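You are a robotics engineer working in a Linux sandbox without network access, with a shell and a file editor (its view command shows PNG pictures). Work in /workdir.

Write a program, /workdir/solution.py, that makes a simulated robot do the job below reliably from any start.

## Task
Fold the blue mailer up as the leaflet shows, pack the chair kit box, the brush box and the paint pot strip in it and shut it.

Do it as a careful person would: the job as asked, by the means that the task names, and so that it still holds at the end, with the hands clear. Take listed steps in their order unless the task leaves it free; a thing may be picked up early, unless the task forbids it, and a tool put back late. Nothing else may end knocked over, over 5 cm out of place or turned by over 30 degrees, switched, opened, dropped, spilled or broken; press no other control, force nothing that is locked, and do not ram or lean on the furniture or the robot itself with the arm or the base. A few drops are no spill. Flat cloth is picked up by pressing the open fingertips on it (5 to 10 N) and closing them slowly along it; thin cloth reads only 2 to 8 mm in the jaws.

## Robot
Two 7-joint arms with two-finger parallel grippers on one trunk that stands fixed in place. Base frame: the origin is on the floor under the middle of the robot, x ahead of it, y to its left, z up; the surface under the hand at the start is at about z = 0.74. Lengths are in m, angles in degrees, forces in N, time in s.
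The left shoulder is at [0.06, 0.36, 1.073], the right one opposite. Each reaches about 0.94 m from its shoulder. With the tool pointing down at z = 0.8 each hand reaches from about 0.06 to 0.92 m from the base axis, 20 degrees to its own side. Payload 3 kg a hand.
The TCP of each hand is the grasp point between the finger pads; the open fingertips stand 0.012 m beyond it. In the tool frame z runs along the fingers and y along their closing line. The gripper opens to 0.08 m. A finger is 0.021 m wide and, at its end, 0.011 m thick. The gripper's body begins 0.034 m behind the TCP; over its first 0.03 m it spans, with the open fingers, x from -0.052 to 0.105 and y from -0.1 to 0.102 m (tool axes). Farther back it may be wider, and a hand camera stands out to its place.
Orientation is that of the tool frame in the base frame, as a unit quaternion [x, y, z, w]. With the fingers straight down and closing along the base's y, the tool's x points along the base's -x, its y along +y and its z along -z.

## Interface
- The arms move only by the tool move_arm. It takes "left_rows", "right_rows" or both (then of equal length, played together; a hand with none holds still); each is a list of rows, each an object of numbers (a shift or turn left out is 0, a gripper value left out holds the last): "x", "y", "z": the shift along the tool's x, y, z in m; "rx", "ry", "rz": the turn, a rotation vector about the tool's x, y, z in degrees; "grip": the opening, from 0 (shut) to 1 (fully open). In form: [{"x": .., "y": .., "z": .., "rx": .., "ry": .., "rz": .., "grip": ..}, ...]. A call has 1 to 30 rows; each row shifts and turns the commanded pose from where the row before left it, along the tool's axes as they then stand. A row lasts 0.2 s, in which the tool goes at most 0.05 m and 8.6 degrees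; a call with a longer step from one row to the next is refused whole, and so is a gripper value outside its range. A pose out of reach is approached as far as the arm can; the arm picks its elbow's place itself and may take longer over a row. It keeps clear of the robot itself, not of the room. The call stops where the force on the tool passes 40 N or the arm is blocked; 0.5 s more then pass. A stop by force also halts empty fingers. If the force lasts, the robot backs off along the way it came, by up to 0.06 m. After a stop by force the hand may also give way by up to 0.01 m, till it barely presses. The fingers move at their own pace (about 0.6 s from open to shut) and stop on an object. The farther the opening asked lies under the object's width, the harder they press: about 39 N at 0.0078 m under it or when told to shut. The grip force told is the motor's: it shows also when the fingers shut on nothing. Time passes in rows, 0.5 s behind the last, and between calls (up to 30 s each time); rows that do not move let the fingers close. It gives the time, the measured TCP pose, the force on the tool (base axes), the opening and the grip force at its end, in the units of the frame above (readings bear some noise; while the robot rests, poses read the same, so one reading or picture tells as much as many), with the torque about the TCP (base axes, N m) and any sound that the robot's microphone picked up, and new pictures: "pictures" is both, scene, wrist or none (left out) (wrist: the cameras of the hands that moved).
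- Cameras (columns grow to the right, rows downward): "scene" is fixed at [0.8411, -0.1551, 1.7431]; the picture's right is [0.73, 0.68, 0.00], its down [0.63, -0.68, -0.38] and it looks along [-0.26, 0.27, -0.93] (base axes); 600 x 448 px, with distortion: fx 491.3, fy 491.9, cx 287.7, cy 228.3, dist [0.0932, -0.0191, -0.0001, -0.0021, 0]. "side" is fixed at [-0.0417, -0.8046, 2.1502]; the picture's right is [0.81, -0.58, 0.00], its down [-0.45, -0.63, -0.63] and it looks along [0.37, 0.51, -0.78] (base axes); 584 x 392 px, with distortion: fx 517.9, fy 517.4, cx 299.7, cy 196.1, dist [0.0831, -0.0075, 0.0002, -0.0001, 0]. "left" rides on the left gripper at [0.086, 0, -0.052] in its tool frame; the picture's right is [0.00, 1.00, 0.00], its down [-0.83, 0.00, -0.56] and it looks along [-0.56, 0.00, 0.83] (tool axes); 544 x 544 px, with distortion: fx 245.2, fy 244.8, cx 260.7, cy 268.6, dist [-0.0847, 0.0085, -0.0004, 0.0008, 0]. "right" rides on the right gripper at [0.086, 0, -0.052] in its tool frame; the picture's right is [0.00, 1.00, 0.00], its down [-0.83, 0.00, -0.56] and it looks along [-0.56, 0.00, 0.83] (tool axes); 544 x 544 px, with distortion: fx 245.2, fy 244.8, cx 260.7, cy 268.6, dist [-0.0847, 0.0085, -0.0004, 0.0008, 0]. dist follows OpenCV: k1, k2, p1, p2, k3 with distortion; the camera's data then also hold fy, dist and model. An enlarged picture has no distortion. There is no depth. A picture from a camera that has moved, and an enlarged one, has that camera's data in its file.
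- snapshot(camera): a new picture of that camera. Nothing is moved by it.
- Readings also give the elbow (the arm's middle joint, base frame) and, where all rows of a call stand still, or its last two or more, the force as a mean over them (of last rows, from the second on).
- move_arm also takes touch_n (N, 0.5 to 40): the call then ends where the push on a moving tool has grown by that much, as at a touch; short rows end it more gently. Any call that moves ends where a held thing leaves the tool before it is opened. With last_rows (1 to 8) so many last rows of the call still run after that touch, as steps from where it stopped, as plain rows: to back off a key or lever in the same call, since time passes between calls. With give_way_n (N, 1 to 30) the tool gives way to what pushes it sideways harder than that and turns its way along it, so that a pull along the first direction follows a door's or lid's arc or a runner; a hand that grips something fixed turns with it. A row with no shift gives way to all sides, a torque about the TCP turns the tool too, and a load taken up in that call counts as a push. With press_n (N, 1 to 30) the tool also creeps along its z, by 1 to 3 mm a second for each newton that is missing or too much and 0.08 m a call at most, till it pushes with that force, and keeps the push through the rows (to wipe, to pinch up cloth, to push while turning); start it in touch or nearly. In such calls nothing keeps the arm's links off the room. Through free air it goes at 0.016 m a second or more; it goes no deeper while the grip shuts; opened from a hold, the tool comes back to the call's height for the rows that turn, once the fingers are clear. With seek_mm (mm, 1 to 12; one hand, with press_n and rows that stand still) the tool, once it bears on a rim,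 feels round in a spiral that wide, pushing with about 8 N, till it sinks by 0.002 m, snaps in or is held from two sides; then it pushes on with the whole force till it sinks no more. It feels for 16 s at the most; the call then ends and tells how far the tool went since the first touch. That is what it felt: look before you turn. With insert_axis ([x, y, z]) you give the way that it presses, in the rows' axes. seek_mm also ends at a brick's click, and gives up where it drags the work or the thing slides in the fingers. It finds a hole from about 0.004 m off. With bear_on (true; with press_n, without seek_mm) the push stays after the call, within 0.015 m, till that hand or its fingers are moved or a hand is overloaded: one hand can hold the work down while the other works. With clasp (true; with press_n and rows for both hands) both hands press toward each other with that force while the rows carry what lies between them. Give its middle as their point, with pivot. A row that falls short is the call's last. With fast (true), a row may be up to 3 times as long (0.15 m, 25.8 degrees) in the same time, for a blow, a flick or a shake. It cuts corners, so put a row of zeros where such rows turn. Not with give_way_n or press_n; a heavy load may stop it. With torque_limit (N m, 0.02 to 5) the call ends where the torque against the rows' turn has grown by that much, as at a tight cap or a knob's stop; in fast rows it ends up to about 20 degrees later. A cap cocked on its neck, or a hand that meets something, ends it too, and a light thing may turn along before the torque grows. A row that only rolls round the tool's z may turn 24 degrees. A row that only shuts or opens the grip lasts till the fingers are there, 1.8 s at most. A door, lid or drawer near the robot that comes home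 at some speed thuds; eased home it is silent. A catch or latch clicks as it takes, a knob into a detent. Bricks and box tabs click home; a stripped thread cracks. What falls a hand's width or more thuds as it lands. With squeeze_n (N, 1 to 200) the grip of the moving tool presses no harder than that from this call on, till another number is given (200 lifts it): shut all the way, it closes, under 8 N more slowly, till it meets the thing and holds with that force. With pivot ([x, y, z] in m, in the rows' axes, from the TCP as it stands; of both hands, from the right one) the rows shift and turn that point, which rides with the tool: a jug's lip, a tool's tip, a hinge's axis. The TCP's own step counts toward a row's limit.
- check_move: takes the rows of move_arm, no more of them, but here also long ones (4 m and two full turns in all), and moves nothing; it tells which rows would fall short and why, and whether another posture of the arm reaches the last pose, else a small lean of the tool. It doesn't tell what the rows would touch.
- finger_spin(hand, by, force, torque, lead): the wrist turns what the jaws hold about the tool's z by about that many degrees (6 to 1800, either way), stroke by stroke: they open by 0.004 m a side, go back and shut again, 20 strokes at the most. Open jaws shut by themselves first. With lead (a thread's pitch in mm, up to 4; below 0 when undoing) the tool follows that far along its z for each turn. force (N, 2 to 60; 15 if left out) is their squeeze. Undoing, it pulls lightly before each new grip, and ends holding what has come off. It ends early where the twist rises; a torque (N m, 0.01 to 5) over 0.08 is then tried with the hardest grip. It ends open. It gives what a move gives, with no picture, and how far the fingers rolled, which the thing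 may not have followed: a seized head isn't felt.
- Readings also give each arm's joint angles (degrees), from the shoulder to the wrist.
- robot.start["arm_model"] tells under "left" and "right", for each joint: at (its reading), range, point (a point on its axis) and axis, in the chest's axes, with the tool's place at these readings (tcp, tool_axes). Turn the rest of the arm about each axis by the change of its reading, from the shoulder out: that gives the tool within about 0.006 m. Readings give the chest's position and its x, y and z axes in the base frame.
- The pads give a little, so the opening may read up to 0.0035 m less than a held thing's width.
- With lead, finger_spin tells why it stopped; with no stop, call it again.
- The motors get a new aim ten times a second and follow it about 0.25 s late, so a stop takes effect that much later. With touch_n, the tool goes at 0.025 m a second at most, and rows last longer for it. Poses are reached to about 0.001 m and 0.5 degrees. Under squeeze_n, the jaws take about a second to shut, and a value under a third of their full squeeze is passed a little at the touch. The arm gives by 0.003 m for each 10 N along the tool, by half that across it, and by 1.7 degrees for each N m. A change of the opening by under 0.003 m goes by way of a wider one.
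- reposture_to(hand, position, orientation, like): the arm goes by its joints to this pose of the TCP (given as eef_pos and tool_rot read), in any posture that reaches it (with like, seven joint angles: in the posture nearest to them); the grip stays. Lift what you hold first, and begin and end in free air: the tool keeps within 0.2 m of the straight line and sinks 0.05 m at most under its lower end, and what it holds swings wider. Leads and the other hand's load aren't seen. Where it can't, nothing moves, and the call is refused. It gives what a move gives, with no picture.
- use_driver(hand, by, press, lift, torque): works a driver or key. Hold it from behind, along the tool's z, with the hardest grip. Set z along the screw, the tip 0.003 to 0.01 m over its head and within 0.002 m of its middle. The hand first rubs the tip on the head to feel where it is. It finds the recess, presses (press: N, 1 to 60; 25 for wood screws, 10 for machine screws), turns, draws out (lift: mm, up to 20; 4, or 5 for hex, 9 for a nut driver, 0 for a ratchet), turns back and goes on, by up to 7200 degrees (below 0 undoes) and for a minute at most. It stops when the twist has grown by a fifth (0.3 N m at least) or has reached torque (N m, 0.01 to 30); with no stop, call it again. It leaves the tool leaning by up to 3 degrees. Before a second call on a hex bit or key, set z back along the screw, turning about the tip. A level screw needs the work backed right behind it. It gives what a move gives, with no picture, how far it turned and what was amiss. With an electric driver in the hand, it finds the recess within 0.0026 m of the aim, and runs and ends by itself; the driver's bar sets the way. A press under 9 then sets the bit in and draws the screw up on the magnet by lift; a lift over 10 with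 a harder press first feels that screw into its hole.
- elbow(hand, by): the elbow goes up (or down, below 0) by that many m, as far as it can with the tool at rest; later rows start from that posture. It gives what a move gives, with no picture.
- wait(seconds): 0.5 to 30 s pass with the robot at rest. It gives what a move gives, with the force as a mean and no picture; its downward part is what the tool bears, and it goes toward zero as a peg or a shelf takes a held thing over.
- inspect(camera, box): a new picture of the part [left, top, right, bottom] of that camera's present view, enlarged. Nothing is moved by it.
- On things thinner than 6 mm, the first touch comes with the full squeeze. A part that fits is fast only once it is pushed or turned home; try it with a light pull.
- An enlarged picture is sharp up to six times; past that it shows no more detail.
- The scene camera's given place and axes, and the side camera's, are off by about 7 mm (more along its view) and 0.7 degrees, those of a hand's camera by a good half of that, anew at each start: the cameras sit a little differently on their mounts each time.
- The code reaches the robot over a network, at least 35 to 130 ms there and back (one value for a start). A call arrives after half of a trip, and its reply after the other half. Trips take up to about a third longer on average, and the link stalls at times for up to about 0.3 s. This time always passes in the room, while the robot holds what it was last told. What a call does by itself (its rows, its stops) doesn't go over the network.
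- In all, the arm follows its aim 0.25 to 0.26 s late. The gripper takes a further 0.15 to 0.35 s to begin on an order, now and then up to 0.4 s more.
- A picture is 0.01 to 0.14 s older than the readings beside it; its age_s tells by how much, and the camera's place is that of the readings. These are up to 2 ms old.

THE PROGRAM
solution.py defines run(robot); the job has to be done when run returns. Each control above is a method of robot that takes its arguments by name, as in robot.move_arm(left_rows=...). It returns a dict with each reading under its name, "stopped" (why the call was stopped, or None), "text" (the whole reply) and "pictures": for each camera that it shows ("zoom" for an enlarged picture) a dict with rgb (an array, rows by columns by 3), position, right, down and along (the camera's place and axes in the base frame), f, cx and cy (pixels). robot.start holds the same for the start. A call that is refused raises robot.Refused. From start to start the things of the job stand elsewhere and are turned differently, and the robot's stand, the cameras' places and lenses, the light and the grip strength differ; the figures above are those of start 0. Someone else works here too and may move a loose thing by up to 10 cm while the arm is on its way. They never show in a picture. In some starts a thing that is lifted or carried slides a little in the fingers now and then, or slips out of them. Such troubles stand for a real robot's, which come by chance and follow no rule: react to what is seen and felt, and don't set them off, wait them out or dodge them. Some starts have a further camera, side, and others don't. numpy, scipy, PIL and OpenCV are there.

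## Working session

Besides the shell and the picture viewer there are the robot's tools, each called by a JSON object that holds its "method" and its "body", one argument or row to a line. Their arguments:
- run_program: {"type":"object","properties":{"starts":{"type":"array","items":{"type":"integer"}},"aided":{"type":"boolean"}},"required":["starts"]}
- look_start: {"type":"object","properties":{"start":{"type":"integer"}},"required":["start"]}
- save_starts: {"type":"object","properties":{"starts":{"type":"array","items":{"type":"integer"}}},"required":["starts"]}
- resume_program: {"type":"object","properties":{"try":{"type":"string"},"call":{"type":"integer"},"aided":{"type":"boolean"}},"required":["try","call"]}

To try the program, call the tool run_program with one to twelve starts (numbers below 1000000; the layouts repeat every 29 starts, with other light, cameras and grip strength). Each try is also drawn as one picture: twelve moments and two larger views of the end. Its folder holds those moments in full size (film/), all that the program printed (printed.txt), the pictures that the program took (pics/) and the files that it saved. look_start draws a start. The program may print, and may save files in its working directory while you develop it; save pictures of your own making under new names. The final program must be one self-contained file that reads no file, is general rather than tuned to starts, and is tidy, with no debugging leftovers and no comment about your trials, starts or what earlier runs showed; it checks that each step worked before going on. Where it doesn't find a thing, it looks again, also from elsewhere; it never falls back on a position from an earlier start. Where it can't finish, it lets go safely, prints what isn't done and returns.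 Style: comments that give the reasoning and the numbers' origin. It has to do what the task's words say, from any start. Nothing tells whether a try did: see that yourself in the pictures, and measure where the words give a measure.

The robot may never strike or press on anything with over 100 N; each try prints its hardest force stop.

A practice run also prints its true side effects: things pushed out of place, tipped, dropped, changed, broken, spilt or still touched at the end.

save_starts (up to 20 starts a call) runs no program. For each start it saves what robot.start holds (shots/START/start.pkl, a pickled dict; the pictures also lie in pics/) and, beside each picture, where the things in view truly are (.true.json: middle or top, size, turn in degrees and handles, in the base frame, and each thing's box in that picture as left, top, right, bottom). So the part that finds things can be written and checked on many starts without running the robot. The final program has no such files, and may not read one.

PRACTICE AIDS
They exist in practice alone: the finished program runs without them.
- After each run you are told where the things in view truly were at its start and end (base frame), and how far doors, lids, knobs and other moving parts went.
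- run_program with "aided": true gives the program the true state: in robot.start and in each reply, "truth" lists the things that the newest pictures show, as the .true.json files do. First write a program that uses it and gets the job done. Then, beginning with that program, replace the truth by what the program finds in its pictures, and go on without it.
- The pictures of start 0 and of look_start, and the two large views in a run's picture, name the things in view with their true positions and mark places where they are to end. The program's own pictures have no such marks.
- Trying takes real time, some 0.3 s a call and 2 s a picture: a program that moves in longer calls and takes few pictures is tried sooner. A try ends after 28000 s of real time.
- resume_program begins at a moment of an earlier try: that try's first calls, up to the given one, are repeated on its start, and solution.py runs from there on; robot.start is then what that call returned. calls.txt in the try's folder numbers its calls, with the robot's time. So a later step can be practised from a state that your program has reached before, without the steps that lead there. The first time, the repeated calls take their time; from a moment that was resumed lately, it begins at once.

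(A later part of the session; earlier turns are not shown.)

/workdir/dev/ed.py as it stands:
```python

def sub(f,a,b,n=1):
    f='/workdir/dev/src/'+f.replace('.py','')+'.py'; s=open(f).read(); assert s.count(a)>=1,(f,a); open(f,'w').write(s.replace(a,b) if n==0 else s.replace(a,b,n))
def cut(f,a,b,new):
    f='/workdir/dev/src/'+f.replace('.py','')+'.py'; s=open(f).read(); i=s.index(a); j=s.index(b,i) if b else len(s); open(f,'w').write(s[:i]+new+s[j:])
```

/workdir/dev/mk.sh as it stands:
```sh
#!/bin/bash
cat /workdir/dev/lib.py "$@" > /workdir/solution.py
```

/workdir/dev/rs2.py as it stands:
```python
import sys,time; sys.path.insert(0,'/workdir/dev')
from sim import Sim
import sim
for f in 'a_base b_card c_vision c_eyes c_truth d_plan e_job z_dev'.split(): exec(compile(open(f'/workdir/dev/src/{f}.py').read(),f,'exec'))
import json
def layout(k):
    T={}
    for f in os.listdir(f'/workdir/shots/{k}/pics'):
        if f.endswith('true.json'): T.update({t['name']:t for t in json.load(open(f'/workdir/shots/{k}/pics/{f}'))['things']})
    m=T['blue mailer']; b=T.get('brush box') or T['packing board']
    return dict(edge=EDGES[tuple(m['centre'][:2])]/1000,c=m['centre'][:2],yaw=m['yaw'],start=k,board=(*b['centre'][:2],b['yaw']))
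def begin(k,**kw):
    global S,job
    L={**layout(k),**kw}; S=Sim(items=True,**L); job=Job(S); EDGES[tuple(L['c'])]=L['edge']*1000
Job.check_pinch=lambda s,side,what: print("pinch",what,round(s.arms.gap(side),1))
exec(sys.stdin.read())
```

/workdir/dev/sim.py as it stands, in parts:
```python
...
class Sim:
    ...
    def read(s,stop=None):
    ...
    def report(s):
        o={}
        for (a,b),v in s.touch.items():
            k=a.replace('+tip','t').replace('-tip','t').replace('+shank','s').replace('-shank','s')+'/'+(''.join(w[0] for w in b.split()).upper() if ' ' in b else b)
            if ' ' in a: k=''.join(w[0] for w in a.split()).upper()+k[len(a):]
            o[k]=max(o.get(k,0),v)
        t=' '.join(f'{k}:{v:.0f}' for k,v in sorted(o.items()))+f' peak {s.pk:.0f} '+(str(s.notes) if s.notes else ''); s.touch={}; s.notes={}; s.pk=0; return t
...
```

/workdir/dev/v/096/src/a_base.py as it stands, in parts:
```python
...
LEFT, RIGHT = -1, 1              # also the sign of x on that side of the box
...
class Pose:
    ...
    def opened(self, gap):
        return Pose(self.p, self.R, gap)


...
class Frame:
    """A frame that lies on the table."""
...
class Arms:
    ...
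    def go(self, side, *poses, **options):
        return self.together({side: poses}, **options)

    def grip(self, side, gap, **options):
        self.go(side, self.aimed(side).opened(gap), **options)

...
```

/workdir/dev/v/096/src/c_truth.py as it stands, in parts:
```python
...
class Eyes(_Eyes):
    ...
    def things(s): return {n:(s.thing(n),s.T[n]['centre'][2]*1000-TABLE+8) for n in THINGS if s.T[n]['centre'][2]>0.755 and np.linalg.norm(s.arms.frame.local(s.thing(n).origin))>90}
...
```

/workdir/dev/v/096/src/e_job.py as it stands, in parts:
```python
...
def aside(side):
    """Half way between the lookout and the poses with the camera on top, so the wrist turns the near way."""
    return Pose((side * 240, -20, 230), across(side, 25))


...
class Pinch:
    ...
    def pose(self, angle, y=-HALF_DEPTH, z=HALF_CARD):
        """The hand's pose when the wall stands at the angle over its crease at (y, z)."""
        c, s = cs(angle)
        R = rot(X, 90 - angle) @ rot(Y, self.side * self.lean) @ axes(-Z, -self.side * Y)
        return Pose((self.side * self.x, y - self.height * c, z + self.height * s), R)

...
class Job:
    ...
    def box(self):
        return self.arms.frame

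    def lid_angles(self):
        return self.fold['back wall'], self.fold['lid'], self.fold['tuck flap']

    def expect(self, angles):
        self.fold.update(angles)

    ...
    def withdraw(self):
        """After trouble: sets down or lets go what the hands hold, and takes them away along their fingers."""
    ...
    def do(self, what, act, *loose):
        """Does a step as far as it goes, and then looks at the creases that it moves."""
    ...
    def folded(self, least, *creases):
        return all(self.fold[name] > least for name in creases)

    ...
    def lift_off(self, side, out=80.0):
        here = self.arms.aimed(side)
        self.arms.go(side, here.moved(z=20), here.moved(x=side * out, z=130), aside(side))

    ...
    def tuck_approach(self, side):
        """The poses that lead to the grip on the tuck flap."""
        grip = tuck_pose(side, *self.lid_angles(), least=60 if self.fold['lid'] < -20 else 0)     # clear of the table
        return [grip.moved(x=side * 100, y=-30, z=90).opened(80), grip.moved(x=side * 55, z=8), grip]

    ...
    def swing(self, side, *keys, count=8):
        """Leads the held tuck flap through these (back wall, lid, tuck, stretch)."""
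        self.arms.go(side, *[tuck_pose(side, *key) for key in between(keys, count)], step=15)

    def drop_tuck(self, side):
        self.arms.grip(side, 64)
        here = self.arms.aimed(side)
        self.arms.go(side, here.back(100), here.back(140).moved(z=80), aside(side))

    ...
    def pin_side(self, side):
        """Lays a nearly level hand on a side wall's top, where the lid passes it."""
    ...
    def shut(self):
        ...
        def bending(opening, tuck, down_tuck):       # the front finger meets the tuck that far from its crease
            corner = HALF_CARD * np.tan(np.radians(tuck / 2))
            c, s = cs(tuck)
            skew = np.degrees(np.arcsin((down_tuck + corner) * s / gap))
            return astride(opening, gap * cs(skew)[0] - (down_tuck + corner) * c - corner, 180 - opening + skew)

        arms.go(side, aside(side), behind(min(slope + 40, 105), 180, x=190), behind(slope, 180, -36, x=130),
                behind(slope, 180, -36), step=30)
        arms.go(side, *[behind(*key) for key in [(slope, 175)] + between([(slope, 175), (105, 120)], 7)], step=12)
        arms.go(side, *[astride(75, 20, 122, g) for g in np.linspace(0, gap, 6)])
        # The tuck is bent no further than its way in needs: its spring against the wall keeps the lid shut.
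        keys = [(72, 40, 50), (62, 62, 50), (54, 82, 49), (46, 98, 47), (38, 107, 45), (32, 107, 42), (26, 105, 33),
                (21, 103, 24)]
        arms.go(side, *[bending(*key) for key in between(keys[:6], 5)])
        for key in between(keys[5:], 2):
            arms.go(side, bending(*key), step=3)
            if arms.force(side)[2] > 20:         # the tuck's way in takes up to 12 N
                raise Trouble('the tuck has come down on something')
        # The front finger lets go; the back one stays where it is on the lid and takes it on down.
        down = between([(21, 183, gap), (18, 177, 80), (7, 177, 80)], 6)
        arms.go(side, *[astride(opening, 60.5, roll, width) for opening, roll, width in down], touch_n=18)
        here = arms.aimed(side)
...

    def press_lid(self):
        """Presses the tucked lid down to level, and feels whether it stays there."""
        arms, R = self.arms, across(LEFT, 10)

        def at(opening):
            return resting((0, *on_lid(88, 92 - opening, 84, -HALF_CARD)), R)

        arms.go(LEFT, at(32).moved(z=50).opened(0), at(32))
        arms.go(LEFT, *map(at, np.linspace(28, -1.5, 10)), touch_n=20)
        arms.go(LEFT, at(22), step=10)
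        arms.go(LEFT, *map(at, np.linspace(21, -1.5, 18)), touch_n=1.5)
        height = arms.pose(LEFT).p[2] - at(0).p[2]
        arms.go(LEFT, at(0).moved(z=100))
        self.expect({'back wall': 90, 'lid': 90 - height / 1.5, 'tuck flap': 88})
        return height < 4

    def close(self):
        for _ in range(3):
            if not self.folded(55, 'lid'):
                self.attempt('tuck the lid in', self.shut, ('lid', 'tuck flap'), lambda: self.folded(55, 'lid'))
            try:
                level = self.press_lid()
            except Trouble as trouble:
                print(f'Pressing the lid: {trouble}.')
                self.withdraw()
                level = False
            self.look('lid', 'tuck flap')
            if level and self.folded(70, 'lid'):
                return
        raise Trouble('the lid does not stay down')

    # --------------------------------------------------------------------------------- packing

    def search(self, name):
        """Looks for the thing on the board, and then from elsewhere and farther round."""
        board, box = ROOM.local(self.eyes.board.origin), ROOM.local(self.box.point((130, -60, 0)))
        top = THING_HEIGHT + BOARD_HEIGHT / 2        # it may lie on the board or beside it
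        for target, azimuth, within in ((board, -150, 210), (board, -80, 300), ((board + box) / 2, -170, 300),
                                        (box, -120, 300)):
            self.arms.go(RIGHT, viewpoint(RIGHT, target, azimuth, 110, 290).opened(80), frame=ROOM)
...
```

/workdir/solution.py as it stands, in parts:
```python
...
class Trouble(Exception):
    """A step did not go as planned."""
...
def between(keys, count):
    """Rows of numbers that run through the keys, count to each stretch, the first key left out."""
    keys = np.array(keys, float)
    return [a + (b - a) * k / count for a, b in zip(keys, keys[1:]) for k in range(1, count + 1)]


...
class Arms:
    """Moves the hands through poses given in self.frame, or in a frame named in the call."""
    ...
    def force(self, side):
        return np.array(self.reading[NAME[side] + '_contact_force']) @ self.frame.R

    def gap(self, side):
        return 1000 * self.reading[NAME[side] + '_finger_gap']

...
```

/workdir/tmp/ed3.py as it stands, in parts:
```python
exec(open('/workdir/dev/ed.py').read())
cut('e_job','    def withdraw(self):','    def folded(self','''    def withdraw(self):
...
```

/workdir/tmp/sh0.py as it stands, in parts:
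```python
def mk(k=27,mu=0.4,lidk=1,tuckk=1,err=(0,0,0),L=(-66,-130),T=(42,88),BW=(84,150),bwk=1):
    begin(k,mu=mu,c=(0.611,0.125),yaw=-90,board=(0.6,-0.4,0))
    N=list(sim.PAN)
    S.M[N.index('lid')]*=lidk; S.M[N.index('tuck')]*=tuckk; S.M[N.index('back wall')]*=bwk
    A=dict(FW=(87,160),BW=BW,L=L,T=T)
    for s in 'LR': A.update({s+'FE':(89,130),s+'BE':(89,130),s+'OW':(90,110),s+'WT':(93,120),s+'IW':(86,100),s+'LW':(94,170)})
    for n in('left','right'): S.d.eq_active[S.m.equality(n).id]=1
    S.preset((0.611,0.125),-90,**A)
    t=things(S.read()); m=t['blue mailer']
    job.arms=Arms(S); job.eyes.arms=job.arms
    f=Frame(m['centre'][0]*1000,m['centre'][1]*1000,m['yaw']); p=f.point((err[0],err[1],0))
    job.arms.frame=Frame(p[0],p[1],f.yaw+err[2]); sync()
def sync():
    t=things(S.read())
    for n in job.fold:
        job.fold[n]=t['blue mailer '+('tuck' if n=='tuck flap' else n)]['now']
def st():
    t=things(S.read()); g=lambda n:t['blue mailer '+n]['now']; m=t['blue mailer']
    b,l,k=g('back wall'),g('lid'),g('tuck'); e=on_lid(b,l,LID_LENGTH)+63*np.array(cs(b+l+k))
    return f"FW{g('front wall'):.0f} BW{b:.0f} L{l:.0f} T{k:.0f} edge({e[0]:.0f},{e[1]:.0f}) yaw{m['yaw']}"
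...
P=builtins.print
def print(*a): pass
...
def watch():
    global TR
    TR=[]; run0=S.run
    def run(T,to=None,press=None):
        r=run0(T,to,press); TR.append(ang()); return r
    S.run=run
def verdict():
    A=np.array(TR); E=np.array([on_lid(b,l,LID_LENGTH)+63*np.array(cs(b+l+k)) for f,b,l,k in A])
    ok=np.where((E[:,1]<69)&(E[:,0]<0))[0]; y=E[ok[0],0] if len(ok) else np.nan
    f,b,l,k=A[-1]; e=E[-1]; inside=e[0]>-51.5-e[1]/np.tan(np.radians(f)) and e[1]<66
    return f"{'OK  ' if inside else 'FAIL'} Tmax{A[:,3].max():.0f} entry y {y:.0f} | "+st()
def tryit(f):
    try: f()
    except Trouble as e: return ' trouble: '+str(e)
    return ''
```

```bash
cd /workdir; cp -r dev/src dev/v/096src 2>/dev/null; python3 - <<'E'
exec(open('/workdir/dev/ed.py').read())
sub('e_job','''    def press_lid(self):''','''    def reopen_lid(self):
        """After a miss the lid rests half shut, too slack to bend the tuck against: folds it back by the tuck."""
        arms, (back, lid, tuck) = self.arms, self.lid_angles()
        far, *near = self.tuck_approach(LEFT)
        self.pin_side(RIGHT)
        arms.go(LEFT, aside(LEFT), far.opened(50), *near, step=30)       # a wider jaw would meet the wing
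        arms.grip(LEFT, 12)          # loosely: wall and lid pass through a straight line, which doesn't give
        self.swing(LEFT, (back, lid, tuck, 0), (86, -20, 55, 0), (86, -88, 72, 0), (86, -35, 45, 0))
        self.drop_tuck(LEFT)
        self.lift_off(RIGHT, 100)
        self.expect({'back wall': 85, 'lid': -35, 'tuck flap': 45})

    def press_lid(self):''')
E
cat > tmp/sh1.py <<'E'
import os
cases=[dict(L=(35,90),T=(50,89),BW=(89,150),mu=m,err=e) for m,e in((0.8,(0,0,0)),(0.5,(0,0,0)),(0.8,(0,4,0)),(0.8,(0,-4,0)))]+[dict(L=L,T=T,BW=(89,150),mu=0.8) for L,T in(((50,100),(55,100)),((10,70),(40,80)),((-15,40),(60,110)),((38,95),(62,115)))]
for c in cases[int(os.environ['H'])::2]:
    mk(**c); watch(); P(c,st()); t=tryit(job.reopen_lid); P('   ',st(),t,S.report())
    m=things(S.read())['blue mailer']; job.arms.frame=Frame(m['centre'][0]*1000,m['centre'][1]*1000,m['yaw']); sync()
    TR.clear(); t=tryit(job.shut); P('   ',verdict(),t,flush=True)
E
for H in 0 1; do (cat tmp/sh0.py tmp/sh1.py | H=$H OMP_NUM_THREADS=1 python3 dev/rs2.py 2>&1 | cut -c1-320 > tmp/o$H.txt) & done; wait; cat tmp/o0.txt tmp/o1.txt
```

```text
{'L': (35, 90), 'T': (50, 89), 'BW': (89, 150), 'mu': 0.8, 'err': (0, 0, 0)} FW87 BW89 L43 T46 edge(-77,145) yaw-90.0
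    FW87 BW83 L-25 T36 edge(110,215) yaw-90.2   peak 0 
    OK   Tmax122 entry y -35 | FW83 BW91 L76 T98 edge(-52,28) yaw-89.4 
{'L': (35, 90), 'T': (50, 89), 'BW': (89, 150), 'mu': 0.8, 'err': (0, 4, 0)} FW87 BW89 L43 T46 edge(-77,145) yaw-90.0
    FW86 BW83 L-28 T36 edge(116,212) yaw-89.9   peak 0 
    OK   Tmax122 entry y -35 | FW83 BW91 L76 T98 edge(-52,28) yaw-88.9 
{'L': (50, 100), 'T': (55, 100), 'BW': (89, 150), 'mu': 0.8} FW87 BW89 L50 T52 edge(-84,121) yaw-90.0
    FW86 BW83 L-22 T42 edge(94,217) yaw-90.2   peak 0 
    OK   Tmax119 entry y -36 | FW83 BW91 L76 T98 edge(-52,28) yaw-89.2 
{'L': (-15, 40), 'T': (60, 110), 'BW': (89, 150), 'mu': 0.8} FW87 BW88 L11 T57 edge(-21,192) yaw-90.0
    FW86 BW83 L-30 T46 edge(111,209) yaw-90.1   peak 0 
    OK   Tmax121 entry y -35 | FW85 BW91 L76 T99 edge(-51,28) yaw-89.1 
{'L': (35, 90), 'T': (50, 89), 'BW': (89, 150), 'mu': 0.5, 'err': (0, 0, 0)} FW87 BW89 L43 T46 edge(-77,145) yaw-90.0
    FW86 BW83 L-25 T36 edge(108,215) yaw-90.0   peak 0 
    OK   Tmax120 entry y -37 | FW83 BW91 L77 T98 edge(-52,27) yaw-88.5 
{'L': (35, 90), 'T': (50, 89), 'BW': (89, 150), 'mu': 0.8, 'err': (0, -4, 0)} FW87 BW89 L43 T46 edge(-77,145) yaw-90.0
    FW86 BW83 L-23 T36 edge(104,217) yaw-90.2   peak 0 
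    OK   Tmax121 entry y -36 | FW83 BW91 L76 T98 edge(-52,27) yaw-89.5 
{'L': (10, 70), 'T': (40, 80), 'BW': (89, 150), 'mu': 0.8} FW87 BW89 L37 T39 edge(-66,166) yaw-90.0
    FW86 BW83 L-26 T33 edge(116,214) yaw-90.1   peak 0 
    OK   Tmax123 entry y -33 | FW84 BW91 L76 T99 edge(-51,28) yaw-89.0 
{'L': (38, 95), 'T': (62, 115), 'BW': (89, 150), 'mu': 0.8} FW87 BW89 L46 T61 edge(-78,123) yaw-90.0
    FW86 BW83 L-24 T48 edge(92,214) yaw-90.0   peak 0 
    OK   Tmax121 entry y -35 | FW83 BW91 L76 T98 edge(-52,28) yaw-89.0 
```

```bash
cd /workdir; python3 - <<'E'
exec(open('/workdir/dev/ed.py').read())
s=open('dev/src/e_job.py').read()
a=s.index('    def close(self):'); b=s.index('    # --------------------------------------------------------------------------------- packing')
s=s[:a]+'''    def stays_shut(self):
        try:
            level = self.press_lid()
        except Trouble as trouble:
            print(f'Pressing the lid: {trouble}.')
            self.withdraw()
            level = False
        self.look('lid', 'tuck flap')
        return level and self.folded(70, 'lid')

    def close(self):
        for _ in range(5):
            if not self.folded(55, 'lid'):       # a lid whose tuck is in stays at about 78
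                if self.folded(-20, 'lid') and not self.folded(80, 'tuck flap'):
                    self.do('open the lid again', self.reopen_lid, 'lid', 'tuck flap')
                self.do('tuck the lid in', self.shut, 'lid', 'tuck flap')
            if self.folded(55, 'lid') and self.stays_shut():
                return
        raise Trouble('the lid does not stay down')

'''+s[b:]
open('dev/src/e_job.py','w').write(s)
E
dev/final | grep -v unused; cp solution.py tmp/cand2.py
python3 - <<'E'
s=open('/workdir/tmp/cand2.py').read()
a='''        arms.go(side, *[bending(*key) for key in between(keys[:6], 5)])'''
assert a in s
s=s.replace(a,'''        self.misses = getattr(self, 'misses', 0) + 1
        if self.misses <= 1 + (self.edge > 425):
            keys = [(o, min(t, 66), d) for o, t, d in keys]
            print('SABOTAGE')
'''+a)
s+='''
_look = Job.look
def look(self, *loose, was=None):
    _look(self, *loose, was=was)
    if hasattr(self, 'misses'): print('LOOK', np.round(self.lid_angles()), round(self.box.x), round(self.box.y), round(self.box.yaw, 1), 't', round(self.arms.reading['time']))
Job.look = look
_go = Arms.together
def together(self, paths, *a, **k):
    import sys
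    r = _go(self, paths, *a, **k); f = sys._getframe(1); names = []
    while f: names.append(f.f_code.co_name); f = f.f_back
    if 'reopen_lid' in names and LEFT in paths: print('  re', np.round(self.pose(LEFT).p), np.round(self.force(LEFT)), round(self.gap(LEFT)), np.round(self.reading['left_joint angles']))
    return r
Arms.together = together
'''
open('/workdir/solution.py','w').write(s)
E
python3 -m py_compile solution.py; sed -n '/def fit_box/,/^    def [a-z_]*(self/p' dev/src/c_eyes.py | head -70
```

```text
 1874 12176 98639 /workdir/solution.py
    def fit_box(self, sides, box, folds, loose):
        """The box's frame and the angles of the creases that may have moved; None if the model does not fit.

        The fit starts from each of the folds.  The loose creases may be at any angle that card rests at.
        """
        views, names, best = self.shoot(sides), list(FLAT), (-np.inf,)

        def angles(*creases, step=8):
            return {3 + names.index(name): np.arange(-96 if name == 'lid' else -16, 101, step) for name in creases}

        for shift, turn in ((0, 0), (24, 8), (120, 40)):     # ever farther from where it should be
            spread = np.r_[15, 15, 15, [25 if name in loose else 8 if name in SPINE else 2 for name in names]]
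            tries = [angles(name) for name in names if name in loose]
            if shift:
                slide = np.linspace(-1, 1, 9)
                tries = [{0: box.x + shift * slide, 1: box.y + shift * slide}, {2: box.yaw + turn * slide},
                         angles('back wall', 'lid', step=14), angles('lid', 'tuck flap', step=14)] + tries
            for fold in folds:
                start = state = np.r_[box.x, box.y, box.yaw, [fold[name] for name in names]]
                for bands in ((12, 8, 6, 4) if shift else (8, 6, 4), (4, 3, 2, 1.5, 1.5)):
                    state = self.scan(views, state, tries)
                    state = self.settle(views, state, np.where(spread > 8, state, start), spread, bands)
                best = max(best, (*self.merit(views, state), list(state)))
            _, share, state = best
            if share > 0.57:     # a good fit finds 0.6 of a shut box's edges, 0.9 of an open one's
                return Frame(*state[:3]), {name: state[3 + k] for k, name in enumerate(names) if spread[3 + k] > 2}
            loose = (*loose, *SPINE)
        return None

    # --------------------------------------------------------------------------- the things

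    def match_thing(self, views, name, near, within, top, yaws, cell):
```

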